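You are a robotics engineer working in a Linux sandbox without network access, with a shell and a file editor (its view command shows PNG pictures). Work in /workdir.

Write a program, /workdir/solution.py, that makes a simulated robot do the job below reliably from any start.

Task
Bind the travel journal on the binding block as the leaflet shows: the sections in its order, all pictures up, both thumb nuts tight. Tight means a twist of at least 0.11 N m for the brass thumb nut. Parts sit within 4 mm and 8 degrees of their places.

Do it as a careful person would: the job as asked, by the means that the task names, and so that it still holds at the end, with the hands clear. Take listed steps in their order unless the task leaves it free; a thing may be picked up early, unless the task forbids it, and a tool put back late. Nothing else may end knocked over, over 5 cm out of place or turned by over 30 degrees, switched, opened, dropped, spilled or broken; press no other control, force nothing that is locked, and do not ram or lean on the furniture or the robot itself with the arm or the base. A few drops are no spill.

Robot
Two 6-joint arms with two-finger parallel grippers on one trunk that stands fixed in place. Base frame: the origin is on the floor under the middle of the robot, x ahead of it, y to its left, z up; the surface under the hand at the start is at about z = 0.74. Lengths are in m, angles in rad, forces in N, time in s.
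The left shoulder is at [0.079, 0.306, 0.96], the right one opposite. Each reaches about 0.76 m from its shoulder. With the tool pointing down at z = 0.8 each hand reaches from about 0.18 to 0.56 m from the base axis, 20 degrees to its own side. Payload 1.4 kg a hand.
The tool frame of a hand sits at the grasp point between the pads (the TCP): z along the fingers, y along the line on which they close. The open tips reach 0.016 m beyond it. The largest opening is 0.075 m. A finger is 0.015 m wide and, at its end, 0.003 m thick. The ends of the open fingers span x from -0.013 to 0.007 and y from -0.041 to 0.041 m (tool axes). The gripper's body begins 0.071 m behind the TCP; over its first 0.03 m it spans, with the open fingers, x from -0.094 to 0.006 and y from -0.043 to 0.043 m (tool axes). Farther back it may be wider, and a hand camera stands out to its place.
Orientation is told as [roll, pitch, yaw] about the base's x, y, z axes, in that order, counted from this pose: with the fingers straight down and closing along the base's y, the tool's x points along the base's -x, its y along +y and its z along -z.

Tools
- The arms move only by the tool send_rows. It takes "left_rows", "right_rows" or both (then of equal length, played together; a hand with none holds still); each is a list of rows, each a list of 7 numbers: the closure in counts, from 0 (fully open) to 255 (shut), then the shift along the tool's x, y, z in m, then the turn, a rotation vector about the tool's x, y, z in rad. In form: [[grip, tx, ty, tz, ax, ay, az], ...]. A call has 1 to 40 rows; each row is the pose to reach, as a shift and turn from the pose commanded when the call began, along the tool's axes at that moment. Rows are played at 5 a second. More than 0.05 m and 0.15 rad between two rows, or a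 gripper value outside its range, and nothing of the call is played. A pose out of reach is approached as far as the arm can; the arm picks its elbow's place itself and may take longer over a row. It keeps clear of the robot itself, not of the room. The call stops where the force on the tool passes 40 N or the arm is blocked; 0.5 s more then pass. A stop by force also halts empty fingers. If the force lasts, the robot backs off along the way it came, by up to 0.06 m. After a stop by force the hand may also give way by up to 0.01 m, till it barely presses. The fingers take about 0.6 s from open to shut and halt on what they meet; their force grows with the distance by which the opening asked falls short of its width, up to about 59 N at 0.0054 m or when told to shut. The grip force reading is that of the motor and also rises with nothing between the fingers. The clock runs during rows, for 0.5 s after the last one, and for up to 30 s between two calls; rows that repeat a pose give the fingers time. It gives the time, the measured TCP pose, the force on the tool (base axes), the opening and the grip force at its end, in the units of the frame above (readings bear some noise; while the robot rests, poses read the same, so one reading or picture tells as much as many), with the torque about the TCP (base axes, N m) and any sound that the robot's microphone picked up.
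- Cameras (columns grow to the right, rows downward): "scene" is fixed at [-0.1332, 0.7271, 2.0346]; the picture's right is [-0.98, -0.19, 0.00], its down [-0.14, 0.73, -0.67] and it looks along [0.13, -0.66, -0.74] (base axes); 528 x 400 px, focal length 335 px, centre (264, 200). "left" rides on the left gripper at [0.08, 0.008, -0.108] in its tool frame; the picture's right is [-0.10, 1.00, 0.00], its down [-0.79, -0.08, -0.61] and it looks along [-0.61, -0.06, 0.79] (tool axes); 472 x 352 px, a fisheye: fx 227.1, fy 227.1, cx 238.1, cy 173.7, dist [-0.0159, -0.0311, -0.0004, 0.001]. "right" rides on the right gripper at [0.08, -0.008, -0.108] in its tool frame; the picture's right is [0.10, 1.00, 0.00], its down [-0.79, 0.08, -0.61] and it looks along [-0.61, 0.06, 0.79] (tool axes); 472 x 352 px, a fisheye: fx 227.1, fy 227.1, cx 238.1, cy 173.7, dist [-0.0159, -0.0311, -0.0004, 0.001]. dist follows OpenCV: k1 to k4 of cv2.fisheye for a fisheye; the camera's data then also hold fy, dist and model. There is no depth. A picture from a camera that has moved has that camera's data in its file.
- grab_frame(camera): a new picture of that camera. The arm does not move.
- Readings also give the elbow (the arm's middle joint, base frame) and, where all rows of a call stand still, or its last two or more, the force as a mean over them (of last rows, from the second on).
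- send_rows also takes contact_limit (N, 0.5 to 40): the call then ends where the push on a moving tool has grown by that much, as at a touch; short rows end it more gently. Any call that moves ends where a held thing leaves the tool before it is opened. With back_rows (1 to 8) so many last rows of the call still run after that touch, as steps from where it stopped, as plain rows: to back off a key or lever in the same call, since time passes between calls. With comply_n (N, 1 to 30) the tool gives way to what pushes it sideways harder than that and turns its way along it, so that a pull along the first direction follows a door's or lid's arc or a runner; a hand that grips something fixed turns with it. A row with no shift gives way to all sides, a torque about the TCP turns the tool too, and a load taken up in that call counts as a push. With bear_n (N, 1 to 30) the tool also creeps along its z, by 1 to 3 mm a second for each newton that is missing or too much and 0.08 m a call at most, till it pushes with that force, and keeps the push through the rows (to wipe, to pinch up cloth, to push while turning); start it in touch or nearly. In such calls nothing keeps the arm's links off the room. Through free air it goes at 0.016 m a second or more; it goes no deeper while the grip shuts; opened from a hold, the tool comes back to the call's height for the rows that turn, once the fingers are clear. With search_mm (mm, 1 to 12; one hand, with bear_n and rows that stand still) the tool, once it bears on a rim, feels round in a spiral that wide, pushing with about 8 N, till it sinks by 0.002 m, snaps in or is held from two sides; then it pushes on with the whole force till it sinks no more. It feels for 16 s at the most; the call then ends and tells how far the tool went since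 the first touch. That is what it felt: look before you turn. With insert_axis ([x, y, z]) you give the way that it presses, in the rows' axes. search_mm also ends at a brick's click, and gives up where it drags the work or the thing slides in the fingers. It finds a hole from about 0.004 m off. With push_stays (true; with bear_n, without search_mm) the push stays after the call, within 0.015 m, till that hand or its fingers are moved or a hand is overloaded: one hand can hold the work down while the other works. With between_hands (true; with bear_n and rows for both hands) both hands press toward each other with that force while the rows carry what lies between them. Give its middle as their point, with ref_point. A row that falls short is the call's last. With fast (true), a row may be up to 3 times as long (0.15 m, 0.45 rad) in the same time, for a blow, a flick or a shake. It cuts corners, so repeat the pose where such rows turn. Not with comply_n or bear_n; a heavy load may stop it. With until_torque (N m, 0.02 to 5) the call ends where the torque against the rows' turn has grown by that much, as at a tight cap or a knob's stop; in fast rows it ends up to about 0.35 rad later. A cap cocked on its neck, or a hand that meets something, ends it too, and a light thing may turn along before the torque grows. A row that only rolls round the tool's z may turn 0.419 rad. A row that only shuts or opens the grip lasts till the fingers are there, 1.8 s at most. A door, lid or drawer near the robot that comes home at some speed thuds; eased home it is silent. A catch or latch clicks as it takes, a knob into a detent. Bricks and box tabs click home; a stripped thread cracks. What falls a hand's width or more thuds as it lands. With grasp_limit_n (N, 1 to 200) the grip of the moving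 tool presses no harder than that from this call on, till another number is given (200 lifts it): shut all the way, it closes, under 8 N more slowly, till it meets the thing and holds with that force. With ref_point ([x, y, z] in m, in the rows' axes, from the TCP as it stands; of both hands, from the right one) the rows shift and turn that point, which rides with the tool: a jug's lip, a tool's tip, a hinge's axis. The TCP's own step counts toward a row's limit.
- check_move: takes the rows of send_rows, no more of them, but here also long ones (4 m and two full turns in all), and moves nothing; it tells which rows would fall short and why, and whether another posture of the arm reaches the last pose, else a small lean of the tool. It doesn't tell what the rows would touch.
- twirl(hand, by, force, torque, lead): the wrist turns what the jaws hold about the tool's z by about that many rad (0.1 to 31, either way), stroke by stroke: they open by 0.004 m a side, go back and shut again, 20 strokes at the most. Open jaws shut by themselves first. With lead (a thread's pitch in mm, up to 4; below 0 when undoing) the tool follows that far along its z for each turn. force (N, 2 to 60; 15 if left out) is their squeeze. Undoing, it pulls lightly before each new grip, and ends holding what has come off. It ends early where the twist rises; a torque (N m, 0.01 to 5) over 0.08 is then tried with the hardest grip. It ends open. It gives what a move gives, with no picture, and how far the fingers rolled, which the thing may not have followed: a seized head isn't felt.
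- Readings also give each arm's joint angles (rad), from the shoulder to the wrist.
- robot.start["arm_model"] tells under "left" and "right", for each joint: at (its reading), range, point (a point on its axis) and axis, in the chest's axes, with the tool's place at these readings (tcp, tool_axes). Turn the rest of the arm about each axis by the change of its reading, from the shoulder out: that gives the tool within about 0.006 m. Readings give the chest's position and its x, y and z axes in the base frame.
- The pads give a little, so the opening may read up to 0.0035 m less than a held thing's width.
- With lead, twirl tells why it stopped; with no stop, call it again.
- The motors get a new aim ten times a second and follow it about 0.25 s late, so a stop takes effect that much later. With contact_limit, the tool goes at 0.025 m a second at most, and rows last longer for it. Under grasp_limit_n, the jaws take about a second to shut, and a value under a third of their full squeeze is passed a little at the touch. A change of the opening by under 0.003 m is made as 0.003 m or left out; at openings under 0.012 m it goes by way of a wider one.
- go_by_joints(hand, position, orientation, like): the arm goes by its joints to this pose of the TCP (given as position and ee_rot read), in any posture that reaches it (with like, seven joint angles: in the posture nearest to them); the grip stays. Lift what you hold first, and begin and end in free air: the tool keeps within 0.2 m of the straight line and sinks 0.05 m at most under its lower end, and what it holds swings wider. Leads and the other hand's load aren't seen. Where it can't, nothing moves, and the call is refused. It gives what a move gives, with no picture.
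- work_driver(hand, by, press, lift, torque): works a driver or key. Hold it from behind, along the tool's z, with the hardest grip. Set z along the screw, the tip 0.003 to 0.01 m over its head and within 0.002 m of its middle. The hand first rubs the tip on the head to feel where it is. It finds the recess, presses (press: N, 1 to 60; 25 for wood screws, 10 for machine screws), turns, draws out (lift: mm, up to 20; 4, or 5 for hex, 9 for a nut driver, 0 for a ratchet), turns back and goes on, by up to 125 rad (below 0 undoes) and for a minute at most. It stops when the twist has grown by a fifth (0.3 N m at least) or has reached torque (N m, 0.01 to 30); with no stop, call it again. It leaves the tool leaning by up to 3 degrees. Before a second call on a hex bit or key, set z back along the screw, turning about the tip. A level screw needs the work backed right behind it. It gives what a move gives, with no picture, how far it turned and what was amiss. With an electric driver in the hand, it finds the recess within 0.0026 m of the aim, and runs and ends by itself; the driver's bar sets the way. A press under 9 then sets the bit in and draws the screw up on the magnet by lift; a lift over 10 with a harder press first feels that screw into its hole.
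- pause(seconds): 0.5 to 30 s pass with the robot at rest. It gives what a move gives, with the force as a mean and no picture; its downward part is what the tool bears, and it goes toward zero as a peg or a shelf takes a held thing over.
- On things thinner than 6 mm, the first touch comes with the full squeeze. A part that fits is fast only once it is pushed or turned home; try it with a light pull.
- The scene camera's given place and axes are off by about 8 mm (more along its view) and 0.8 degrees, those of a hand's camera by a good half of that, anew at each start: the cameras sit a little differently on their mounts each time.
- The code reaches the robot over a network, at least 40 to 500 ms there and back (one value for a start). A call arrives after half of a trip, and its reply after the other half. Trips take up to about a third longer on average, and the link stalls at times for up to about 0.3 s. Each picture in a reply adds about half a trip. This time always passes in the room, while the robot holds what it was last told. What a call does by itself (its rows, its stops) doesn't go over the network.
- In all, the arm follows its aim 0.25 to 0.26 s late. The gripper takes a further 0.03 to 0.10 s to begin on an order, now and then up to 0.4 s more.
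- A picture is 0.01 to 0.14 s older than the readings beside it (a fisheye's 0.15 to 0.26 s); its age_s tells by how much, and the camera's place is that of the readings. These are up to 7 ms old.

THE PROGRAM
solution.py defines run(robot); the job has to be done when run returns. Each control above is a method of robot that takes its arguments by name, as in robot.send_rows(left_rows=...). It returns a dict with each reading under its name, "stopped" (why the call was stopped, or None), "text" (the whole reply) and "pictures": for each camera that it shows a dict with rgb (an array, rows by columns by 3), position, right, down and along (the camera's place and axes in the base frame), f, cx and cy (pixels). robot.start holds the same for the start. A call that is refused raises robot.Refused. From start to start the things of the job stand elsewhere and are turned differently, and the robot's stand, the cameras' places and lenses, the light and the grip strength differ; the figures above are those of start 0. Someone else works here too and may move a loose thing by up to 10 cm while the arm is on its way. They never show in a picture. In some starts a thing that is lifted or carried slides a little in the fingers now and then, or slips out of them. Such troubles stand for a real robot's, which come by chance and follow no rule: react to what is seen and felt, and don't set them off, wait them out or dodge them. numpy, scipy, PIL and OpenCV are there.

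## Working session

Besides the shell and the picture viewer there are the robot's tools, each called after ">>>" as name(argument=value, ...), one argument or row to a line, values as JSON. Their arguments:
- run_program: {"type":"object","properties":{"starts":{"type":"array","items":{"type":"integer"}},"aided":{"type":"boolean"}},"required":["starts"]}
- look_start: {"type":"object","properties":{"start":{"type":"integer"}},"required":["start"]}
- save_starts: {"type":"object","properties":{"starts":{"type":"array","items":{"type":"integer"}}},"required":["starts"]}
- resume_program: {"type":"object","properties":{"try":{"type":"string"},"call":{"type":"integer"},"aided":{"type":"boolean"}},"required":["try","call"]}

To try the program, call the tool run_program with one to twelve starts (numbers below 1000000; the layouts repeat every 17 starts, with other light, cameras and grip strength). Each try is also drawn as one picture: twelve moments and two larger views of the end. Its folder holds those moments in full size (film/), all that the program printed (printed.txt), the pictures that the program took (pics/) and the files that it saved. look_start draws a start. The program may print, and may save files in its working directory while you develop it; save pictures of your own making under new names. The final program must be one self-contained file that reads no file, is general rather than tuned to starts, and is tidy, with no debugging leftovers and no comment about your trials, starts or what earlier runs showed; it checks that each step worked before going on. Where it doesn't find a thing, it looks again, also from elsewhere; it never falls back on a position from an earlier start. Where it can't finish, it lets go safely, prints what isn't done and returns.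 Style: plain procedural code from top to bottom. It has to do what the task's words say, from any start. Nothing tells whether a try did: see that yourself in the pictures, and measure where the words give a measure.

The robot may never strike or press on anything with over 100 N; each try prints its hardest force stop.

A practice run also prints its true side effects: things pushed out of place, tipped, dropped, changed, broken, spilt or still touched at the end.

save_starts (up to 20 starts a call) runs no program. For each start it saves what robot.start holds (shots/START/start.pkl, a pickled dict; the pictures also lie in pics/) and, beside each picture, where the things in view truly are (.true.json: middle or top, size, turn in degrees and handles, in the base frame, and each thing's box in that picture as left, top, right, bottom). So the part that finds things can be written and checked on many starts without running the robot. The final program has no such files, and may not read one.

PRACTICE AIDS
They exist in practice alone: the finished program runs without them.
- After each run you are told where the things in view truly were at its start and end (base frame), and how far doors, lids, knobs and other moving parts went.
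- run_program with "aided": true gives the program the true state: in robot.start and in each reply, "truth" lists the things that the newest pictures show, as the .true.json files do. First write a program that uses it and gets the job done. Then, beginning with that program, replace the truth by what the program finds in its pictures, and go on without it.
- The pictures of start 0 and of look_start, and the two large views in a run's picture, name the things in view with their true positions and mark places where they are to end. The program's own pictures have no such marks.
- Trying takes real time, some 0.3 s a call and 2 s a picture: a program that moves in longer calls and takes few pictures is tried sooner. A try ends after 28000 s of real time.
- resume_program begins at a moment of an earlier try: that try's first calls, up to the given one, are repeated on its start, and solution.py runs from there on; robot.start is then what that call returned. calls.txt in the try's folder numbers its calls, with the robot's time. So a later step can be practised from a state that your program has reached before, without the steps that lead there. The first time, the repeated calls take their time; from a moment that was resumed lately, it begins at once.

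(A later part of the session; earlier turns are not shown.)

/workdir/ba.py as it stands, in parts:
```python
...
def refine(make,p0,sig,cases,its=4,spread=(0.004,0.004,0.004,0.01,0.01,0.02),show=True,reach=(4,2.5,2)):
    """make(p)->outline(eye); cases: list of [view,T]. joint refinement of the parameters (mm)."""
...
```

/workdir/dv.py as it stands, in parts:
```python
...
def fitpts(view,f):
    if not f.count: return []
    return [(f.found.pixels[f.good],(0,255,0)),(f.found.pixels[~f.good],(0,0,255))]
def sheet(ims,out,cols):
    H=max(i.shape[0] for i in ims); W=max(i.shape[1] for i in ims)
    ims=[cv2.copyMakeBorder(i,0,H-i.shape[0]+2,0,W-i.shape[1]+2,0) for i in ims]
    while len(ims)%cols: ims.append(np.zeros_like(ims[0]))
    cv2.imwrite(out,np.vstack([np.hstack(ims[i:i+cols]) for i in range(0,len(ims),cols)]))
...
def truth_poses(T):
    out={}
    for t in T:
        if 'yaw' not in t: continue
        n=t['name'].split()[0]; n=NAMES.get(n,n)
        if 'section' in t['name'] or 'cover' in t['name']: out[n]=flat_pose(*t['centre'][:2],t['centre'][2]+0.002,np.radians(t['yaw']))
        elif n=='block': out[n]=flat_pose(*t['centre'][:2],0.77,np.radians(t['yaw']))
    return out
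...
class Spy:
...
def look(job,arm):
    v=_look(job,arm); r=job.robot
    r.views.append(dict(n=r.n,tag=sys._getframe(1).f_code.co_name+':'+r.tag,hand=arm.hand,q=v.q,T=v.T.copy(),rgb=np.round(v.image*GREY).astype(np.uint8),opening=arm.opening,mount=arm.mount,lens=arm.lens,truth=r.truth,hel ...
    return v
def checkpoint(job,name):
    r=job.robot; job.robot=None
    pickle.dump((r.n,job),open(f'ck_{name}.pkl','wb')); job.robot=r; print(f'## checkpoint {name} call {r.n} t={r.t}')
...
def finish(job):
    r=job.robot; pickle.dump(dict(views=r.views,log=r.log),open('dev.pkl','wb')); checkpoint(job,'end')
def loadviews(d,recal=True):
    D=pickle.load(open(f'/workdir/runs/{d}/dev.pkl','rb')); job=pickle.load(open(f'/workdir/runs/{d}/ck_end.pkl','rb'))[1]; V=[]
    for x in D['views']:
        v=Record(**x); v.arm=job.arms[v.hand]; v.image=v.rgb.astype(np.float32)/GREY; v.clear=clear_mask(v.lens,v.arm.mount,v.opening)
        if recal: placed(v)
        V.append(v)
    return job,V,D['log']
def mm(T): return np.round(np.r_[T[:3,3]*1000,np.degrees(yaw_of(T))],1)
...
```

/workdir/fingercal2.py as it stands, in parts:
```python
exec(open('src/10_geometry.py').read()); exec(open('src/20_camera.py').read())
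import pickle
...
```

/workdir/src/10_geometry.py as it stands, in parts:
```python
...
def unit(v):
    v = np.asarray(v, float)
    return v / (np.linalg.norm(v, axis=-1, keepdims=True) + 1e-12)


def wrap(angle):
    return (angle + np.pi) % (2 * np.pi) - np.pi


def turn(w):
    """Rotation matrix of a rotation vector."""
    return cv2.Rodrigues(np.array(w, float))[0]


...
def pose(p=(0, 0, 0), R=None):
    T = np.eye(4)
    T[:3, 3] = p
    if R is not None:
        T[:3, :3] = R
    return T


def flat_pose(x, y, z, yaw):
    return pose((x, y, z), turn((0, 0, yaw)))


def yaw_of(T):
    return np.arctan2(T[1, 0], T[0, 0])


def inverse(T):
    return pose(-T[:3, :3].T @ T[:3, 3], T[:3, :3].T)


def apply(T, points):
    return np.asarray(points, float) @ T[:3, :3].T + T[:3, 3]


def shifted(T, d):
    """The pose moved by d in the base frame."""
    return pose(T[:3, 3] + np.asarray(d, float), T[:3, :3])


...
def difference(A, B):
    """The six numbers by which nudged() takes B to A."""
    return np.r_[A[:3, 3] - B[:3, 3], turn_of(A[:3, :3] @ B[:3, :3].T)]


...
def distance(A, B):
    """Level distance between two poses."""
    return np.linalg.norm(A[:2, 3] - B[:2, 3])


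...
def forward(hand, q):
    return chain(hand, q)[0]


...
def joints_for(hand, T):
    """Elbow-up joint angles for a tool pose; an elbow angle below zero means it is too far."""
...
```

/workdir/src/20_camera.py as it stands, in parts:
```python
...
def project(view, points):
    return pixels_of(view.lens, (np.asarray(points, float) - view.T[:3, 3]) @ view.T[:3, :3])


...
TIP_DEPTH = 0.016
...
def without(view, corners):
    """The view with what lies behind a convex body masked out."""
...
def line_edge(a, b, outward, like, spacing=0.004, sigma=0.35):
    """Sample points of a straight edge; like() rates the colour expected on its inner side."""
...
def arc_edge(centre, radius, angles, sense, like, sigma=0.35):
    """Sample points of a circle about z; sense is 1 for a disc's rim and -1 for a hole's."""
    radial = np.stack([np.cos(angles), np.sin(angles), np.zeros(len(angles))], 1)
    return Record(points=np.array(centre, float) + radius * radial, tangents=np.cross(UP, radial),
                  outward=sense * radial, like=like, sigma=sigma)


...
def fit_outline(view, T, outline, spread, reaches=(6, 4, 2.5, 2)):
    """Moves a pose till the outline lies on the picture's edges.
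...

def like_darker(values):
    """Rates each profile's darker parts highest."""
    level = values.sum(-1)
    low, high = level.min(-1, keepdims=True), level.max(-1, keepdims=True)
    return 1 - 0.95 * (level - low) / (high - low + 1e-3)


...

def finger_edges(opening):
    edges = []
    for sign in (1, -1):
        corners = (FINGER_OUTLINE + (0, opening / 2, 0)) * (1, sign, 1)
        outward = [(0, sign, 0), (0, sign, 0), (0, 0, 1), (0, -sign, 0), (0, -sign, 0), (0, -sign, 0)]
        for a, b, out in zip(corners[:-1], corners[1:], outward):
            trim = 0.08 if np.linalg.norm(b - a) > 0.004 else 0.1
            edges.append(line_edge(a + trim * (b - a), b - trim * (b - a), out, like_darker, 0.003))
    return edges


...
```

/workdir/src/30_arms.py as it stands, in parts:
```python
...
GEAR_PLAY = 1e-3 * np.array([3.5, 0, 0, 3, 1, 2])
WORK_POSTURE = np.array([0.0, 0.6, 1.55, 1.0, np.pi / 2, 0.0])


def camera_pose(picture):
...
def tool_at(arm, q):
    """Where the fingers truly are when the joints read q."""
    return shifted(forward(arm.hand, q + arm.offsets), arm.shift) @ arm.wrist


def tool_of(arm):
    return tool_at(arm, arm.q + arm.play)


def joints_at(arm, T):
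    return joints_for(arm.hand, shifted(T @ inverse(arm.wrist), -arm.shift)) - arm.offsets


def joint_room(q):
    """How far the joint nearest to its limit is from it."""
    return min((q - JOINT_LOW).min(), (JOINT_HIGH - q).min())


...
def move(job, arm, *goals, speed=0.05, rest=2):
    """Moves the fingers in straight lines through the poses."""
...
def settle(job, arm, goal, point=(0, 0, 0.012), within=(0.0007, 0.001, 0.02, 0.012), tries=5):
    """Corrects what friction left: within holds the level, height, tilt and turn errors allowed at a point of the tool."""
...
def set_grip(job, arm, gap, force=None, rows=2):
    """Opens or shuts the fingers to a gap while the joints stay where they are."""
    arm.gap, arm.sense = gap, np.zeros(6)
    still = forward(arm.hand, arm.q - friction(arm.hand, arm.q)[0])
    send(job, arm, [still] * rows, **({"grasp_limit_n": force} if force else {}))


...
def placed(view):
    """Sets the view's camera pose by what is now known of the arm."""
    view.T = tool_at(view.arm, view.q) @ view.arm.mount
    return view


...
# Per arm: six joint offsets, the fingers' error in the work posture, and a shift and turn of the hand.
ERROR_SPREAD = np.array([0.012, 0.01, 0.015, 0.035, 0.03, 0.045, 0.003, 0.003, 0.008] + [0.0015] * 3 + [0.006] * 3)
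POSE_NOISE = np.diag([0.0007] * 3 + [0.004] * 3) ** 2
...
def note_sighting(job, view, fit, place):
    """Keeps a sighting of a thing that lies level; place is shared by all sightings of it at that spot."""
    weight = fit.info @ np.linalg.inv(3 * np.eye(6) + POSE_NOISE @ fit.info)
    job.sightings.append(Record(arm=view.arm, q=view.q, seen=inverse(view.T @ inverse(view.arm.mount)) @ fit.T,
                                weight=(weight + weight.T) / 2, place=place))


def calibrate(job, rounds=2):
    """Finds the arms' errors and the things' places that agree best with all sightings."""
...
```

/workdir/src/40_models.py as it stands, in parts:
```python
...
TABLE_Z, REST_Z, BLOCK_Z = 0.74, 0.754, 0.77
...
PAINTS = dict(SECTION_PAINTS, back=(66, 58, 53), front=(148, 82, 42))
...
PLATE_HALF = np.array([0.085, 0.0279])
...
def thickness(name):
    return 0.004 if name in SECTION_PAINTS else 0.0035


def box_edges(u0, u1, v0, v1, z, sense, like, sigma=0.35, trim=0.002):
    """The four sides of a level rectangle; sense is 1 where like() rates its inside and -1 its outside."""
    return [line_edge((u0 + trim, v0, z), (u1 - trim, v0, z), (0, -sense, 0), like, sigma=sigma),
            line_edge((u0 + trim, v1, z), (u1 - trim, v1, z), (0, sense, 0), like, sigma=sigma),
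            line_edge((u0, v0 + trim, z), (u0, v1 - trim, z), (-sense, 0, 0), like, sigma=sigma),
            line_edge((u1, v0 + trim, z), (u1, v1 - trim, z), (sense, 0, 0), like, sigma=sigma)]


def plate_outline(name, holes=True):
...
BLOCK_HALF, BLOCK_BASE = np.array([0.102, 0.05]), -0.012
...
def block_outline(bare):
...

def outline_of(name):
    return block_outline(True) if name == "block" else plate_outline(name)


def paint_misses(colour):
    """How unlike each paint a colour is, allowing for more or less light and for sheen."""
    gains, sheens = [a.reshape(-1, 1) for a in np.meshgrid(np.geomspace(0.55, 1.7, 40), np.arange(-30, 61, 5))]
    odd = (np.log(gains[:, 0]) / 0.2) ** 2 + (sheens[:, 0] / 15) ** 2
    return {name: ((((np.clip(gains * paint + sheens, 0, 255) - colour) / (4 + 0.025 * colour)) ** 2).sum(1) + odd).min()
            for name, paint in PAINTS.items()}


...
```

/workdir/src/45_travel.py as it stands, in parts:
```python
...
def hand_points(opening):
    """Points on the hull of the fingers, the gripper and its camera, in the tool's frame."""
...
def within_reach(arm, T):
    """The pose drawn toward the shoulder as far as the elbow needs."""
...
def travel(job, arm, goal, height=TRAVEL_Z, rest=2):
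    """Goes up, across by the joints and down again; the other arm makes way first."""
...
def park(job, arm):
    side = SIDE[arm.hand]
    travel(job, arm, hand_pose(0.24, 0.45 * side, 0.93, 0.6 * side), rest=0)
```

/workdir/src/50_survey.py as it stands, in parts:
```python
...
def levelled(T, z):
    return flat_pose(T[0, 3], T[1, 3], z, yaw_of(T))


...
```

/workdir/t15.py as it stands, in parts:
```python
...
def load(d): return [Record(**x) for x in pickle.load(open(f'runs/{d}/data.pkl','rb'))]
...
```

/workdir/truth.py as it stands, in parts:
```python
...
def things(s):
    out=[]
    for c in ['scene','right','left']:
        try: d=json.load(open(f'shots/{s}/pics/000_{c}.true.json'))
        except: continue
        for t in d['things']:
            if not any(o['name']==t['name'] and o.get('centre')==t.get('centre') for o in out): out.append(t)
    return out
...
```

```bash
cd /workdir; python3 - <<'E'
s=open('src/30_arms.py').read()
s=s.replace("WORK_POSTURE = np.array([0.0, 0.6, 1.55, 1.0, np.pi / 2, 0.0])\n","WORK_POSTURE = np.array([0.0, 0.6, 1.55, 1.0, np.pi / 2, 0.0])\nJOINT_GIVE = 1e-3 * np.array([0, 3.7, -8.4, -14.3, -25.8, 0])\n")
s=s.replace("forward(arm.hand, q + arm.offsets), arm.shift)","forward(arm.hand, q + arm.offsets + JOINT_GIVE * (q - WORK_POSTURE)), arm.shift)")
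s=s.replace("    return joints_for(arm.hand, shifted(T @ inverse(arm.wrist), -arm.shift)) - arm.offsets\n","    q = joints_for(arm.hand, shifted(T @ inverse(arm.wrist), -arm.shift)) - arm.offsets\n    return WORK_POSTURE + (q - WORK_POSTURE) / (1 + JOINT_GIVE)\n")
s=s.replace("[0.012, 0.01, 0.015, 0.035, 0.03, 0.045, 0.003, 0.003, 0.008] + [0.0015] * 3","[0.012, 0.018, 0.018, 0.06, 0.04, 0.06, 0.003, 0.003, 0.008] + [0.0012] * 3")
open('src/30_arms.py','w').write(s)
E
cat >> dv.py <<'E'
def recal(job,V):
    V=[v for v in V if v.tag[:5]!='learn' and 'hand' not in v.tag]
    for it in range(2):
        job.sightings=[]
        for v in V:
            for n in FLAT_THINGS:
                t=job.things[n]; f=fit_outline(placed(v),t.T,outline_of(n),CLOSE*2,(5,3,2.5,2))
                if f.support>0.65 and f.seen>0.45 and distance(v.T,t.T)<0.3: note_sighting(job,v,f,t)
        calibrate(job,3)
    for v in V: placed(v)
def truth_shift(job):
    T=truth_poses(job.truth); return np.r_[np.median([job.things[n].T[:2,3]-T[n][:2,3] for n in T if n in job.things],0),0]
def zoom(v,p,half=0.02,size=240,items=(),gamma=1):
    c=project(v,p); r=half*v.lens.f/np.linalg.norm(np.subtract(p,v.T[:3,3])); k=size/(2*r)
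    A=np.array([[-k,0,size/2+k*c[0]],[0,-k,size/2+k*c[1]]]); im=cv2.warpAffine((255*(v.rgb[...,::-1]/255.)**gamma).astype(np.uint8),A,(size,size),flags=cv2.INTER_CUBIC)
    for uv,col in items:
        for u in np.reshape(uv,(-1,2)): cv2.circle(im,tuple(np.round((A@np.r_[u,1])*16).astype(int).tolist()),14,col,-1,cv2.LINE_AA,shift=4)
    return im
E
python3 - <<'E'
from dv import *
out={}
ims=[];bars=[]
for s in (6,1,4,11):
    job,V,log=loadviews(f'009_start{s}')
    if s==11: job.things['back'].T=job.things['back'].T@flat_pose(0,0,0,np.pi)
    recal(job,V); d=truth_shift(job); print(s,d*1e3,job.errors.reshape(2,15)*1e3); out[s]=(job,V)
    for v in V:
        if 'nut' in v.tag or 'washer' in v.tag or 'bar' in v.tag:
            t=min([t for t in job.truth if t['name'] in v.tag],key=lambda t:np.linalg.norm(tool_at(v.arm,v.q)[:2,3]+(0.01,0)-t['centre'][:2])); v.p=t['centre']+d; v.t=t
            if 'bar' in v.tag: bars.append(zoom(v,v.p,0.042,360))
            else: ims.append(zoom(v,v.p,0.018,180))
pickle.dump(out,open('r009.pkl','wb'))
sheet(ims,'v/a.png',8); sheet(bars,'v/b.png',4)
E
```

```text
6 [-0.39 -0.29  0.  ] [[ -4.43 -15.96   8.1   26.73 -17.33  32.37   0.06   0.15   2.66   0.73  -0.47   0.87   1.94   1.83   0.45]
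 [  6.03 -15.11  17.38  44.59  13.38  60.67  -0.06  -0.15   1.43   0.81   1.3    0.17   0.89  -0.03  -0.61]]
1 [-1.24  0.06  0.  ] [[  0.52 -12.41  -6.07  65.45   4.55  -5.9    0.03   0.48   2.74   0.71  -0.61   1.29   3.91  -1.32  -0.01]
 [ -3.04 -17.34  17.04  -3.53 -13.69  11.31  -0.03  -0.48   0.51   0.6    0.98   0.02   2.6   -9.47  -0.92]]
4 [-1.25 -0.42  0.  ] [[  6.9  -15.28  -6.42  64.37  31.2   69.64  -0.28   0.95   2.63   0.14  -0.55   0.98   1.19   2.49   1.17]
 [ -9.19 -12.8    9.75  54.34 -36.52  27.7    0.28  -0.95  -1.66  -0.37   1.03  -1.1    8.05  -1.91  -0.35]]
11 [-0.7   0.01  0.  ] [[  9.69 -13.8    4.88  43.35  43.77 -76.7    0.11   0.06   2.39  -0.03  -0.45   1.27   2.79  -0.29  -0.55]
 [ -8.35  -6.97  13.48  38.49 -36.44  43.    -0.11  -0.06  -0.23  -0.01   1.13   0.24   4.37   2.02  -0.71]]
```

View /workdir/v/a.png

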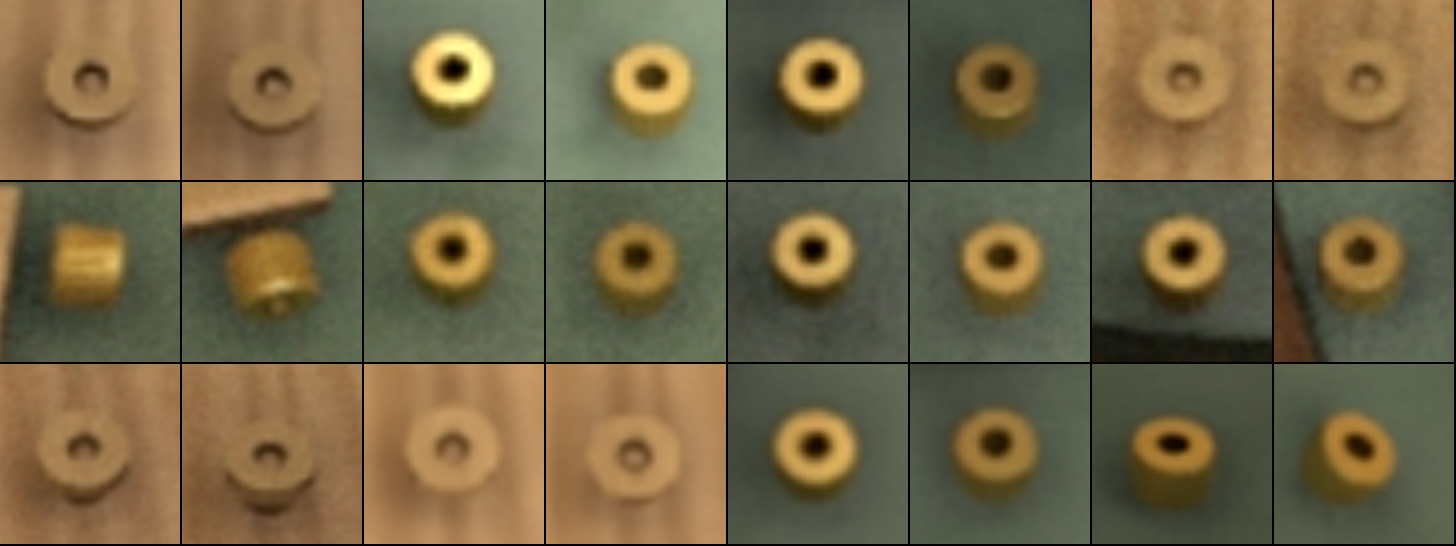

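View /workdir/v/b.png

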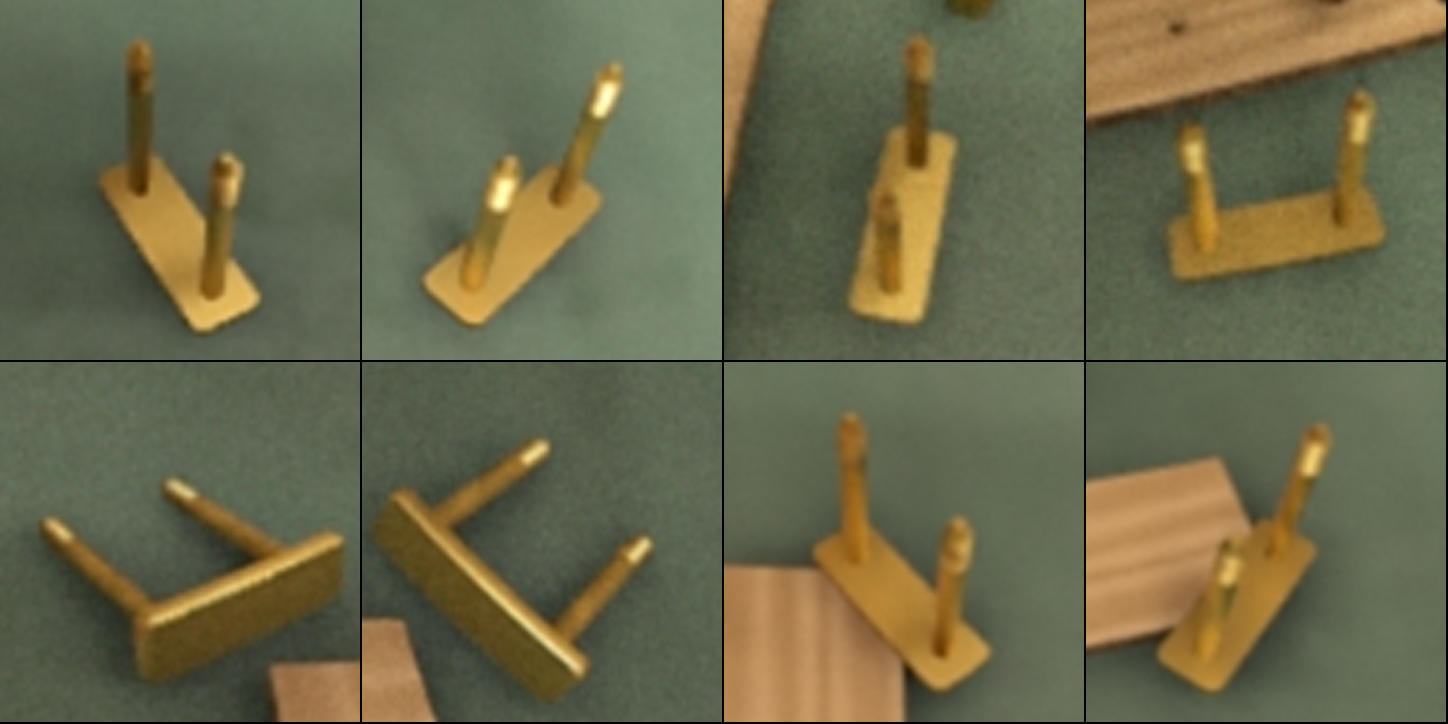

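```bash
cd /workdir
cat > t26.py <<'E'
from ba import *
R=pickle.load(open('r009.pkl','rb'))
def rated_by(feature):
    def rate(values):
        level=feature(values); low,high=level.min(-1,keepdims=True),level.max(-1,keepdims=True)
        return 0.05+0.95*(level-low)/(high-low+1e-3)
    return rate
def brassiness(v): return (0.8*v[...,0]+0.4*v[...,1]-1.2*v[...,2])/np.sqrt(v.sum(-1)+0.3)/np.sqrt(np.sqrt(v.sum(-1)+0.3))
LB=rated_by(brassiness)
def sides(c,r,z0,z1,eye,like,sigma=0.35,spacing=0.003):
    to=unit((eye-c)*(1,1,0)); ac=np.cross(UP,to)
    return [line_edge(c+s*r*ac+z0*UP,c+s*r*ac+z1*UP,s*ac,like,spacing,sigma) for s in (1,-1)]
def half(eye,c,near,n=9,span=1.35): a=np.arctan2(*(eye-c)[1::-1])+(0 if near else np.pi); return a+np.linspace(-span,span,n)
def bar(p):
    m={k:v/1000 for k,v in p.items()}
    def outline(eye):
        E=[]; h=np.array([m['hx'],m['hy'],m['t']/2]); c=np.array([0,0,m['t']/2]); I=np.eye(3)
        for k in range(3):
            i,j=(k+1)%3,(k+2)%3
            if k==2: continue
            for si in (1,-1):
                for sj in (1,-1):
                    mid=c+si*h[i]*I[i]+sj*h[j]*I[j]; a,b=si*(eye-mid)[i]>0,sj*(eye-mid)[j]>0
                    if a!=b: E.append(line_edge(mid-(h[k]-0.0025)*I[k],mid+(h[k]-0.0025)*I[k],sj*I[j] if a else si*I[i],LB,0.0031))
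        for s in (1,-1):
            c=np.array([0,s*m['py'],0]); E+=sides(c,m['r'],0.012,0.052,eye,LB)
            to=unit(eye-c-m['H']*UP); ac=unit(np.cross(UP,to)); up=np.cross(to,ac)
            E.append(line_edge(c+m['H']*UP-0.0007*ac,c+m['H']*UP+0.0007*ac,up,LB))
        return E
    return outline
def nut(p):
    m={k:v/1000 for k,v in p.items()}
    def outline(eye):
        c=np.zeros(3)
        return [arc_edge((0,0,0.0065),m['r'],half(eye,c,0,13),1,LB),arc_edge((0,0,0.0065),m['hole'],np.arange(10)*np.pi/5,-1,like_brighter),arc_edge((0,0,m['zb']),m['r2'],half(eye,c,1),1,LB,0.7)]+sides(c,m['r2'],-0.005,0.005,eye,LB,0.5)
    return outline
def washer(p):
    m={k:v/1000 for k,v in p.items()}
    def outline(eye):
        c=np.zeros(3)
        return [arc_edge(c,m['r'],half(eye,c,0,17,1.7),1,LB),arc_edge(c,m['hole'],half(eye,c,0,9,1.9),-1,like_brighter),arc_edge((0,0,m['zn']),m['r'],half(eye,c,1,9,1),1,like_brighter,0.5)]
    return outline
if __name__=='__main__':
    A=[v for s in R for v in R[s][1] if hasattr(v,'t')]
    Cb=[[v,flat_pose(*v.p[:2],v.t['foot_top_z'][0],np.radians(v.t['yaw']))] for v in A if 'bar' in v.tag and not v.t['tilt']]
    Cn=[[v,flat_pose(*v.p[:2],0.7465,0)] for v in A if 'nut' in v.tag and not v.t['tilt']]
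    Cw=[[v,flat_pose(*v.p[:2],0.761,0)] for v in A if 'washer' in v.tag]
    ims=[]
    for mk,p0,C,hf in ((bar,dict(hx=9,hy=27,t=4,py=18,r=2.5,H=59),Cb,0.042),(nut,dict(r=7.7,r2=7.7,hole=2.7,zb=-6.5),Cn,0.016),(washer,dict(r=9,hole=3.2,zn=-1),Cw,0.016)):
        p=refine(mk,p0,dict(py=0.05),C,spread=(0.003,0.003,0.001,0.005,0.005,0.03),reach=(5,3,2,2))
        print([ (round(c[2].support,2),np.round(difference(c[2].T,c[1])[:3]*1e3,1).tolist()) for c in C if len(c)>2])
        ims+=[zoom(c[0],c[0].p,hf,180,fitpts(c[0],c[2])) for c in C[:8] if len(c)>2]
    sheet(ims,'v/a.png',8)
E
python3 t26.py
```

```text
6 views support [0.76 0.84 0.94] pose diff mean [ 1.02  0.61 -0.24 -1.66  0.59  0.54] sd [1.45 0.28 0.94 1.93 1.72 5.96]
   hx=9.11(0.18) hy=27.10(0.30) t=1.12(0.82) py=17.99(0.05) r=2.79(0.12) H=58.38(0.59)
[(np.float64(0.95), [1.9, 0.7, 0.4]), (np.float64(0.78), [-0.2, 0.5, -0.7]), (np.float64(0.94), [1.9, 0.2, 1.5]), (np.float64(0.74), [2.9, 0.7, -0.6]), (np.float64(0.9), [1.0, 1.1, -0.7]), (np.float64(0.77), [-1.4, 0.4, -1.4])]
14 views support [0.95 0.96 1.  ] pose diff mean [-0.07 -0.03 -0.07  0.02  0.1  -0.17] sd [1.84 0.93 0.35 0.09 0.23 0.31]
   r=7.27(0.12) r2=7.19(0.16) hole=2.79(0.10) zb=-6.94(0.68)
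[(np.float64(1.0), [1.5, 0.4, 0.2]), (np.float64(0.92), [2.6, -1.5, 0.0]), (np.float64(0.95), [0.4, -0.6, 0.1]), (np.float64(0.97), [-1.0, -0.6, 0.1]), (np.float64(0.95), [1.9, 0.6, -0.0]), (np.float64(0.97), [0.1, -0.0, -0.1]), (np.float64(0.97), [1.8, 1.2, 0.1]), (np.float64(0.95), [0.2, -0.3, 0.1]), (np.float64(1.0), [1.2, -0.3, 0.3]), (np.float64(0.95), [-0.4, 1.0, 0.3]), (np.float64(0.97), [-0.9, 0.5, -0.1]), (np.float64(1.0), [-1.1, -0.6, 0.0]), (np.float64(0.95), [-3.1, 1.5, -1.0]), (np.float64(0.95), [-4.2, -1.8, -0.8])]
8 views support [0.82 0.9  1.  ] pose diff mean [-0.02  0.21 -0.03 -0.01  0.   -0.  ] sd [1.19 0.5  0.29 0.07 0.26 0.  ]
   r=8.87(0.16) hole=3.45(0.15) zn=0.10(0.58)
[(np.float64(0.83), [1.3, -0.0, 0.1]), (np.float64(0.89), [0.1, -0.2, 0.1]), (np.float64(1.0), [1.4, -0.3, 0.3]), (np.float64(0.89), [0.9, -0.2, 0.0]), (np.float64(0.91), [-0.4, 1.3, -0.3]), (np.float64(0.8), [-2.2, 0.2, -0.7]), (np.float64(1.0), [0.0, 0.4, 0.2]), (np.float64(1.0), [-1.4, 0.4, -0.1])]
```

View /workdir/v/a.png

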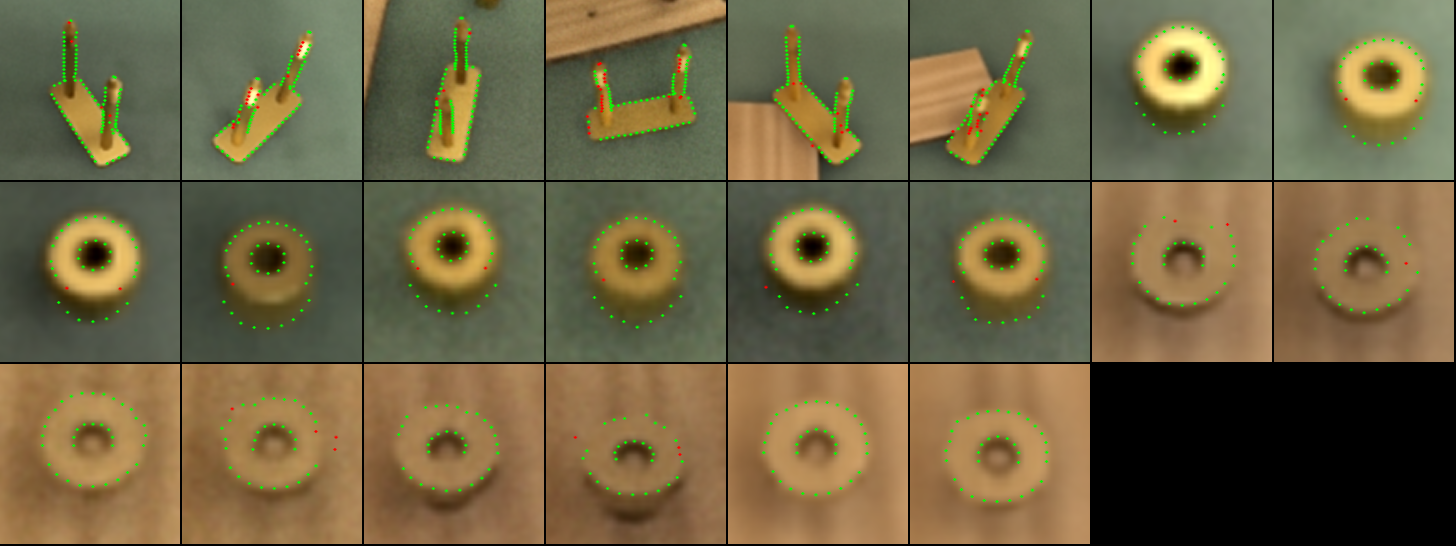

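```bash
cd /workdir; python3 - <<'E'
s=open('src/20_camera.py').read()
a=s.index('def like_darker'); b=s.index('def finger_edges')
s=s[:a]+'''def highest(level):
    """Rates the parts of each profile by a level, from its lowest to its highest."""
    low, high = level.min(-1, keepdims=True), level.max(-1, keepdims=True)
    return 0.05 + 0.95 * (level - low) / (high - low + 1e-3)


def like_darker(values):
    return highest(-values.sum(-1))


def like_brighter(values):
    return highest(values.sum(-1))


def brassiness(values):
    return values @ np.float32([0.8, 0.4, -1.2]) / (values.sum(-1) + 0.3) ** 0.75


def like_brass(values):
    return highest(brassiness(values))


'''+s[b:]
open('src/20_camera.py','w').write(s)
s=open('src/40_models.py').read()
a=s.index('def outline_of'); b=s.index('def paint_misses')
s=s[:a]+'''# The bar's frame lies in the middle of its underside, a nut's and a washer's in their middle; z is the bore.
BAR_HALF, BAR_THICKNESS = np.array([0.009, 0.027]), 0.004
POST_Y, POST_RADIUS, POST_TOP = 0.018, 0.0027, 0.059
NUT_RADIUS, NUT_HEIGHT = 0.0073, 0.013
WASHER_RADIUS, WASHER_HEIGHT = 0.009, 0.005


def box_corners(low, high):
    return np.array([(x, y, z) for x in (low[0], high[0]) for y in (low[1], high[1]) for z in (low[2], high[2])])


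def rod_edges(centre, radius, z0, z1, eye, like, sigma=0.35):
    """The two sides of an upright rod as the eye sees them."""
    across = np.cross(UP, unit((eye - centre) * (1, 1, 0)))
    return [line_edge(centre + s * radius * across + z0 * UP, centre + s * radius * across + z1 * UP, s * across,
                      like, 0.003, sigma) for s in (1, -1)]


def arc_toward(eye, count, span):
    return np.arctan2(eye[1], eye[0]) + np.linspace(-span, span, count)


def post_edges(eye, lowest):
    edges = []
    for y in (POST_Y, -POST_Y):
        foot, tip = np.array([0, y, 0]), np.array([0, y, POST_TOP - 0.0006])
        across = unit(np.cross(UP, eye - tip))
        edges += rod_edges(foot, POST_RADIUS, lowest, POST_TOP - 0.006, eye, like_brass)
        edges.append(line_edge(tip - 0.0007 * across, tip + 0.0007 * across, np.cross(eye - tip, across), like_brass))
    return edges


def bar_outline(eye):
    edges = post_edges(eye, 0.012)
    face, back = (BAR_THICKNESS, 0) if eye[2] > 0 else (0, BAR_THICKNESS)
    for edge in box_edges(-BAR_HALF[0], BAR_HALF[0], -BAR_HALF[1], BAR_HALF[1], face, 1, like_brass, trim=0.0025):
        steep = (eye - edge.points[0]) @ edge.outward[0] / abs(eye[2])
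        if steep > 0:
            edge.points[:, 2] = back if steep > 1.2 else 0.7 * face + 0.3 * back
            edge.sigma = 0.35 + min(steep, 0.6)
        edges.append(edge)
    return edges


def nut_outline(eye):
    end = np.copysign(NUT_HEIGHT / 2, eye[2])
    edges = rod_edges(np.zeros(3), NUT_RADIUS, -0.005, 0.005, eye, like_brass, 0.5)
    edges.append(arc_edge((0, 0, end), NUT_RADIUS, arc_toward(-eye, 13, 1.35), 1, like_brass))
    edges.append(arc_edge((0, 0, -end), NUT_RADIUS, arc_toward(eye, 9, 1.35), 1, like_brass, 0.7))
    if abs(unit(eye)[2]) > 0.5:
        edges.append(arc_edge((0, 0, end), 0.0028, np.arange(10) * np.pi / 5, -1, like_brighter))
    return edges


def washer_outline(eye):
    top = (0, 0, WASHER_HEIGHT / 2)
    return [arc_edge(top, WASHER_RADIUS, arc_toward(-eye, 17, 1.7), 1, like_brass),
            arc_edge(top, 0.0034, arc_toward(-eye, 9, 1.9), -1, like_brighter),
            arc_edge(top, WASHER_RADIUS, arc_toward(eye, 9, 1.0), 1, like_brighter, 0.5)]


def kind_of(name):
    return "plate" if name in PAINTS else name.split()[-1]


def outline_of(name):
    if name in PAINTS:
        return plate_outline(name)
    return {"block": block_outline(True), "bar": bar_outline, "nut": nut_outline, "washer": washer_outline}[kind_of(name)]


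def boxes_of(name):
    """Boxes, each as its lowest and highest corner, that hold a thing."""
    if name in PAINTS:
        return [(np.r_[-PLATE_HALF, -thickness(name)], np.r_[PLATE_HALF, 0])]
    if name == "block":
        return [(np.r_[-BLOCK_HALF, TABLE_Z - BLOCK_Z], np.r_[BLOCK_HALF, BLOCK_BASE]),
                ((-0.09, -0.034, BLOCK_BASE), (-0.057, 0.034, 0)), ((-0.057, -0.022, BLOCK_BASE), (0.087, 0.022, 0))]
    if name == "bar":
        return [(np.r_[-BAR_HALF, 0], np.r_[BAR_HALF, BAR_THICKNESS])] + [
            ((-POST_RADIUS, y - POST_RADIUS, 0), (POST_RADIUS, y + POST_RADIUS, POST_TOP)) for y in (POST_Y, -POST_Y)]
    half = np.array((NUT_RADIUS, NUT_RADIUS, NUT_HEIGHT / 2) if kind_of(name) == "nut" else
                    (WASHER_RADIUS, WASHER_RADIUS, WASHER_HEIGHT / 2))
    return [(-half, half)]


def corners_of(name):
    return np.vstack([box_corners(*box) for box in boxes_of(name)])


'''+s[b:]
open('src/40_models.py','w').write(s)
E
cat > src/55_grasps.py <<'E'


# ---------------------------------------------------------------- choosing a grasp

def grasp(point, yaw, tilt, roll, width, cost, lowest=None, spare=0.014):
    """A tool pose in an upright frame with the pads' ends round a point.

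    tilt lowers the camera's side and roll one finger. With lowest, the higher fingertip ends at that height.
    """
    R = turn((0, 0, yaw)) @ turn((roll, 0, 0)) @ turn((0, -tilt, 0)) @ TOOL_DOWN
    T = pose(point - R @ (-0.001, 0, 0.0105), R)
    if lowest is not None:
        tips = [apply(T, [(0.005, y, TIP_DEPTH), (-0.0058, y, TIP_DEPTH)])[:, 2].min() for y in (width / 2, -width / 2)]
        T = shifted(T, UP * (lowest - max(tips)))
    return Record(T=T, width=width, gap=min(width + spare, FULL_OPENING), cost=cost)


def plate_grasps(name):
    """Grasps across the plate's width, by its long edges."""
    grasps = []
    for yaw in (0, np.pi):
        for u in (-0.03, -0.01, 0.01, 0.03):
            for tilt in np.radians((-25, -12, 0, 12, 24, 35)):
                for roll in np.radians((0, -3, 3, -6, 6, -9, 9)):
                    cost = abs(u + 0.015) * 8 + 0.6 * abs(tilt) + 9 * abs(roll) + (0.7 if yaw else 0)
                    lowest = -thickness(name) - 0.002 - 0.002 * abs(np.sin(tilt)) + 0.008 * abs(roll)
                    grasps.append(grasp((u, 0, 0), yaw, tilt, roll, 2 * PLATE_HALF[1], cost, lowest))
    return grasps


def bar_grasps():
    """Grasps across both posts of the standing bar."""
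    return [grasp((0, 0, 0.04), yaw, tilt, 0, 2 * (POST_Y + POST_RADIUS), abs(tilt - 0.15), spare=0.018)
            for yaw in (0, np.pi) for tilt in np.radians(np.arange(-30, 51, 8))]


def ring_grasps(radius, lowest, tilts):
    """Grasps across a standing nut or washer."""
    return [grasp((0, 0, 0), yaw, tilt, 0, 2 * radius, abs(tilt), lowest, spare=0.012)
            for yaw in np.radians(np.arange(0, 360, 15)) for tilt in np.radians(tilts)]


def clearance(job, points, ignore=()):
    """How near the points come to the things that are known."""
    nearest = 1.0
    for name, thing in job.things.items():
        if name not in ignore:
            local = apply(inverse(thing.T), points)
            for low, high in boxes_of(name):
                outside = np.maximum(low - local, local - high)
                nearest = min(nearest, (np.linalg.norm(np.maximum(outside, 0), axis=1) + np.minimum(outside.max(1), 0)).min())
    return nearest


def strain(arm, T, rise):
    """What it costs the arm to be at this pose and a little above it; None if it cannot."""
    rooms = [joints_at(arm, shifted(T, UP * z)) for z in (0, rise)]
    room = min(joint_room(q) for q in rooms)
    if room < 0:
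        return None
    return 0.6 * np.exp(-min(q[2] - JOINT_LOW[2] for q in rooms) / 0.25) + 0.5 * np.exp(-room / 0.1)


def hand_fits(job, T, gap, ignore):
    points = apply(T, hand_points(gap))
    high = hand_points(gap)[:, 2] < -0.02
    return (points[:, 2].min() > TABLE_Z + 0.0005 and points[high, 2].min() > TABLE_Z + 0.012
            and clearance(job, points[high], ignore) > 0.006 and clearance(job, points[~high], ignore) > 0.001)


def plan_move(job, name, T, grasps, goals, rise, hands=HANDS, ignore=()):
    """The cheapest arm, grasp and goal that take a thing from pose T to one of the goals, or None."""
    options = []
    for hand in hands:
        arm = job.arms[hand]
        for g in grasps:
            first = strain(arm, T @ g.T, 0.02)
            for goal in goals if first is not None else ():
                second = strain(arm, goal @ g.T, rise)
                if second is not None:
                    options.append(Record(arm=arm, grasp=g, goal=goal, cost=g.cost + first + second))
    for option in sorted(options, key=lambda o: o.cost):
        g = option.grasp
        if hand_fits(job, T @ g.T, g.gap, [name]) and hand_fits(job, option.goal @ g.T, g.gap, [name, *ignore]):
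            return option
    return None
E
python3 - <<'E'
from dv import *
import time
R=pickle.load(open('r009.pkl','rb'))
for s in R:
    job=R[s][0]; B=job.things['block'].T; z=0; print('start',s); t0=time.time()
    for n in ['back','purple','yellow','teal','red','green','pink','blue','orange','front']:
        z+=thickness(n); p=plan_move(job,n,job.things[n].T,plate_grasps(n),[B@pose((0,0,z))],0.064-z+0.004,ignore=FLAT_THINGS)
        print(' ',n,p and (p.arm.hand,round(p.cost,2),np.round(p.grasp.T[:3,3]*1e3).tolist(),np.round(np.degrees(Rotation.from_matrix(p.grasp.T[:3,:3]@TOOL_DOWN).as_euler('YXZ'))).tolist()))
    print(time.time()-t0)
E
```

```text
start 6
  back ('left', np.float64(0.11), [-11.0, 0.0, 10.0], [0.0, 0.0, 0.0])
  purple ('left', np.float64(0.41), [-15.0, 0.0, 10.0], [-24.0, 0.0, 0.0])
  yellow ('left', np.float64(0.08), [-11.0, 0.0, 10.0], [0.0, 0.0, 0.0])
  teal ('left', np.float64(0.12), [-11.0, 0.0, 10.0], [0.0, 0.0, 0.0])
  red ('left', np.float64(0.64), [-37.0, 0.0, 9.0], [-35.0, 0.0, 0.0])
  green ('left', np.float64(0.06), [-11.0, 0.0, 10.0], [0.0, 0.0, 0.0])
  pink ('right', np.float64(1.21), [-5.0, -0.0, 10.0], [24.0, 0.0, 180.0])
  blue ('left', np.float64(0.07), [-11.0, 0.0, 10.0], [0.0, 0.0, 0.0])
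  orange ('left', np.float64(0.42), [-13.0, 0.0, 10.0], [-12.0, 0.0, 0.0])
  front ('left', np.float64(0.46), [-17.0, 0.0, 9.0], [-35.0, 0.0, 0.0])
1.77327299118042
start 1
  back ('left', np.float64(0.21), [-11.0, 0.0, 10.0], [0.0, 0.0, 0.0])
  purple ('left', np.float64(0.51), [-17.0, 0.0, 9.0], [-35.0, 0.0, 0.0])
  yellow ('left', np.float64(0.12), [-11.0, 0.0, 10.0], [0.0, 0.0, 0.0])
  teal ('left', np.float64(0.22), [-11.0, 0.0, 10.0], [0.0, 0.0, 0.0])
  red ('right', np.float64(1.02), [-7.0, -0.0, 10.0], [12.0, 0.0, 180.0])
  green ('left', np.float64(0.12), [-11.0, 0.0, 10.0], [0.0, 0.0, 0.0])
  pink ('right', np.float64(1.28), [-5.0, -0.0, 10.0], [24.0, 0.0, 180.0])
  blue ('left', np.float64(0.12), [-11.0, 0.0, 10.0], [0.0, 0.0, 0.0])
  orange ('left', np.float64(0.58), [-15.0, 0.0, 10.0], [-24.0, 0.0, 0.0])
  front ('left', np.float64(0.51), [-17.0, 0.0, 9.0], [-35.0, 0.0, 0.0])
1.7193827629089355
start 4
  back ('left', np.float64(0.06), [-11.0, 0.0, 10.0], [0.0, 0.0, 0.0])
  purple ('left', np.float64(0.2), [-11.0, 0.0, 10.0], [0.0, 0.0, 0.0])
  yellow ('left', np.float64(0.48), [-9.0, 0.0, 10.0], [12.0, 0.0, 0.0])
  teal ('left', np.float64(0.62), [-6.0, 0.0, 10.0], [25.0, 0.0, 0.0])
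  red ('left', np.float64(0.4), [-15.0, 0.0, 10.0], [-24.0, 0.0, 0.0])
  green ('left', np.float64(0.27), [-11.0, 0.0, 10.0], [0.0, 0.0, 0.0])
  pink ('left', np.float64(1.7), [-37.0, -1.0, 7.0], [-35.0, 5.0, -3.0])
  blue ('left', np.float64(0.17), [-11.0, 0.0, 10.0], [0.0, 0.0, 0.0])
  orange ('left', np.float64(0.14), [-11.0, 0.0, 10.0], [0.0, 0.0, 0.0])
  front ('left', np.float64(0.71), [-17.0, 0.0, 9.0], [-35.0, 0.0, 0.0])
1.6432573795318604
start 11
  back ('left', np.float64(1.22), [-31.0, 0.0, 11.0], [-12.0, 0.0, 180.0])
  purple None
  yellow ('left', np.float64(0.85), [34.0, 0.0, 10.0], [25.0, 0.0, 0.0])
  teal ('left', np.float64(0.77), [-9.0, -0.0, 10.0], [0.0, 0.0, 180.0])
  red ('right', np.float64(1.28), [-11.0, 1.0, 9.0], [0.0, -3.0, 0.0])
  green ('left', np.float64(0.76), [-9.0, -0.0, 10.0], [0.0, 0.0, 180.0])
  pink ('right', np.float64(0.65), [-31.0, 0.0, 10.0], [0.0, 0.0, 0.0])
  blue ('left', np.float64(0.76), [-9.0, -0.0, 10.0], [0.0, 0.0, 180.0])
  orange None
  front ('left', np.float64(1.46), [-31.0, 0.0, 11.0], [-12.0, 0.0, 180.0])
1.7085113525390625
```

```bash
cd /workdir; cat > src/60_handling.py <<'E'


# ---------------------------------------------------------------- taking and putting down

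STANDING = np.array([0.004, 0.004, 0.001, 0.005, 0.005, 0.05])
IN_HAND = np.array([0.003, 0.002, 0.003, 0.05, 0.08, 0.04])


def fits_well(fit, seen=0.4):
    return fit.support > 0.6 and fit.seen > seen


def see(job, view, name, outline=None, seen=0.4):
    """A thing's pose as this view has it, if it is about where it was last; the arms learn from the sighting."""
    thing, outline = job.things[name], outline or outline_of(name)
    fit = fit_outline(view, thing.T, outline, STANDING, (8, 5, 3, 2, 2))
    if not fits_well(fit, seen):
        return None
    if name in FLAT_THINGS:
        free = fit_outline(view, fit.T, outline, 3 * CLOSE, (3, 2))
        if distance(fit.T, thing.T) > 0.004:
            thing = job.things[name] = Record(T=levelled(fit.T, thing.T[2, 3]))
        note_sighting(job, view, free, thing)
        calibrate(job, 1)
        fit = fit_outline(placed(view), thing.T, outline, STANDING, (4, 2.5, 2))
    return pose(fit.T[:3, 3], turn((0, 0, wrap(yaw_of(fit.T) - yaw_of(thing.T)))) @ thing.T[:3, :3])


def see_held(job, view):
    """Measures how the held thing sits in the fingers; False if it is not there."""
    arm, tool = view.arm, tool_at(view.arm, view.q)
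    fit = fit_outline(view, tool @ arm.held.T, outline_of(arm.held.name), IN_HAND, (10, 7, 4, 3, 2))
    print("   held", arm.held.name, round(fit.support, 2), round(fit.seen, 2), difference(inverse(tool) @ fit.T, arm.held.T) * 1e3, "opening", arm.opening)
    if fits_well(fit):
        arm.held.T = inverse(tool) @ fit.T
    return fits_well(fit)


def pick(job, name, plan, force):
    arm, g = plan.arm, plan.grasp
    arm.gap = g.gap
    top = apply(job.things[name].T, corners_of(name))[:, 2].max()
    above = job.things[name].T @ g.T
    above = shifted(above, UP * (top + 0.012 - apply(above, hand_points(g.gap))[:, 2].min()))
    travel(job, arm, within_reach(arm, above))
    T = see(job, look(job, arm), name)
    if T is None:
        return False
    print("   seen", name, difference(T, job.things[name].T) * 1e3)
    move(job, arm, shifted(T @ g.T, UP * 0.008), T @ g.T, speed=0.03)
    print("   arrive", difference(tool_of(arm), T @ g.T) * 1e3)
    miss = settle(job, arm, T @ g.T, within=(0.001, 0.0008, 0.015, 0.02), tries=3)
    print("   settled", difference(tool_of(arm), T @ g.T) * 1e3, miss)
    look(job, arm)
    set_grip(job, arm, 0, force, 7)
    print("   gripped", difference(tool_of(arm), T @ g.T) * 1e3, arm.opening)
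    arm.held = Record(name=name, T=inverse(tool_of(arm)) @ T, points=corners_of(name))
    del job.things[name]
    move(job, arm, within_reach(arm, shifted(tool_of(arm), UP * 0.02)), speed=0.04)
    return see_held(job, look(job, arm))


def let_go(job, arm, gap, rise=0.03):
    held = arm.held
    job.things[held.name], arm.held = Record(T=tool_of(arm) @ held.T), None
    set_grip(job, arm, gap, rows=4)
    move(job, arm, within_reach(arm, shifted(tool_of(arm), UP * rise)), speed=0.05)


def hold_at(arm, T):
    """The tool pose that puts the held thing at T."""
    return T @ inverse(arm.held.T)
E
cat > solution.py <<'E'
import sys; sys.path.insert(0,'/workdir')
from dv import *
def tr(job,key):
    print('   truth',[(t['name'],t['centre'],t.get('yaw'),t.get('tilt')) for t in job.robot.truth if any(k in t['name'] for k in key.split())])
def run(robot):
    job=pickle.load(open('/workdir/r009.pkl','rb'))[6][0]; job.robot=Spy(robot,79); L,R=job.arms['left'],job.arms['right']
    try:
        t=[t for t in job.truth if 'bar' in t['name']][0]; job.things['bar']=Record(T=flat_pose(*t['centre'][:2],0.74,np.radians(t['yaw'])))
        park(job,R); park(job,L)
        P=job.things['block'].T@POCKET
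        plan=plan_move(job,'bar',job.things['bar'].T,bar_grasps(),[P,P@flat_pose(0,0,0,np.pi)],0.03,ignore=['block']); print(plan.arm.hand,plan.grasp.cost,plan.cost)
        arm=plan.arm; rel=inverse(job.things['block'].T)@plan.goal
        print(pick(job,'bar',plan,15)); tr(job,'bar')
        travel(job,arm,hold_at(arm,shifted(plan.goal,UP*0.03)))
        for dz in (0.007,0.006,-0.002):
            v=look(job,arm); see_held(job,v); B=see(job,without(v,apply(tool_of(arm)@arm.held.T,corners_of('bar'))),'block',seen=0.2); print('block',B is not None and mm(B))
            if B is not None: goal=B@rel
            T=hold_at(arm,shifted(goal,UP*dz))
            if dz!=0.006: move(job,arm,T,speed=0.02)
            print('arrive',difference(tool_of(arm)@arm.held.T,goal)*1e3)
            if dz>0: settle(job,arm,T,arm.held.T[:3,3],(0.0004,0.001,0.02,0.008)); print('settled',difference(tool_of(arm)@arm.held.T,goal)*1e3,job.robot.t)
        see_held(job,look(job,arm)); tr(job,'bar block'); let_go(job,arm,0.06); look(job,arm); tr(job,'bar block'); checkpoint(job,'bar')
        z=0
        for name,force in (('back',12),('purple',20),('yellow',40)):
            z+=thickness(name); B=job.things['block'].T
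            plan=plan_move(job,name,job.things[name].T,plate_grasps(name),[B@pose((0,0,z))],0.068-z,ignore=['block','bar','back','purple']); arm=plan.arm
            print(name,pick(job,name,plan,force),job.robot.t); tr(job,name)
            travel(job,arm,hold_at(arm,shifted(B@pose((0,0,0.066)),(-0.1,0,0))),0.83)
            v=look(job,arm); see_held(job,v); B=see(job,without(v,apply(tool_of(arm)@arm.held.T,corners_of(name))),'block',block_outline(False),seen=0.3); print('block',mm(B))
            T=hold_at(arm,B@pose((0,0,0.064))); move(job,arm,T,speed=0.08); print('arrive',difference(tool_of(arm),T)*1e3)
            settle(job,arm,T,apply(arm.held.T,(-0.073,0,0))); print('settled',difference(tool_of(arm),T)*1e3); see_held(job,look(job,arm))
            T=hold_at(arm,B@pose((0,0,0.05))); move(job,arm,T,speed=0.02); print('on',difference(tool_of(arm),T)*1e3); see_held(job,look(job,arm))
            T=hold_at(arm,B@pose((0,0,z+0.002))); move(job,arm,T,speed=0.04); print('down',difference(tool_of(arm),T)*1e3); see_held(job,look(job,arm))
            let_go(job,arm,0.07); job.things[name].T=B@pose((0,0,z)); T=see(job,look(job,arm),name); print('lies',T is not None and difference(T,B@pose((0,0,z)))*1e3); tr(job,name+' bar block'); checkpoint(job,name)
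    except Exception: traceback.print_exc()
    finish(job)
E
```

```text
(no output)
```

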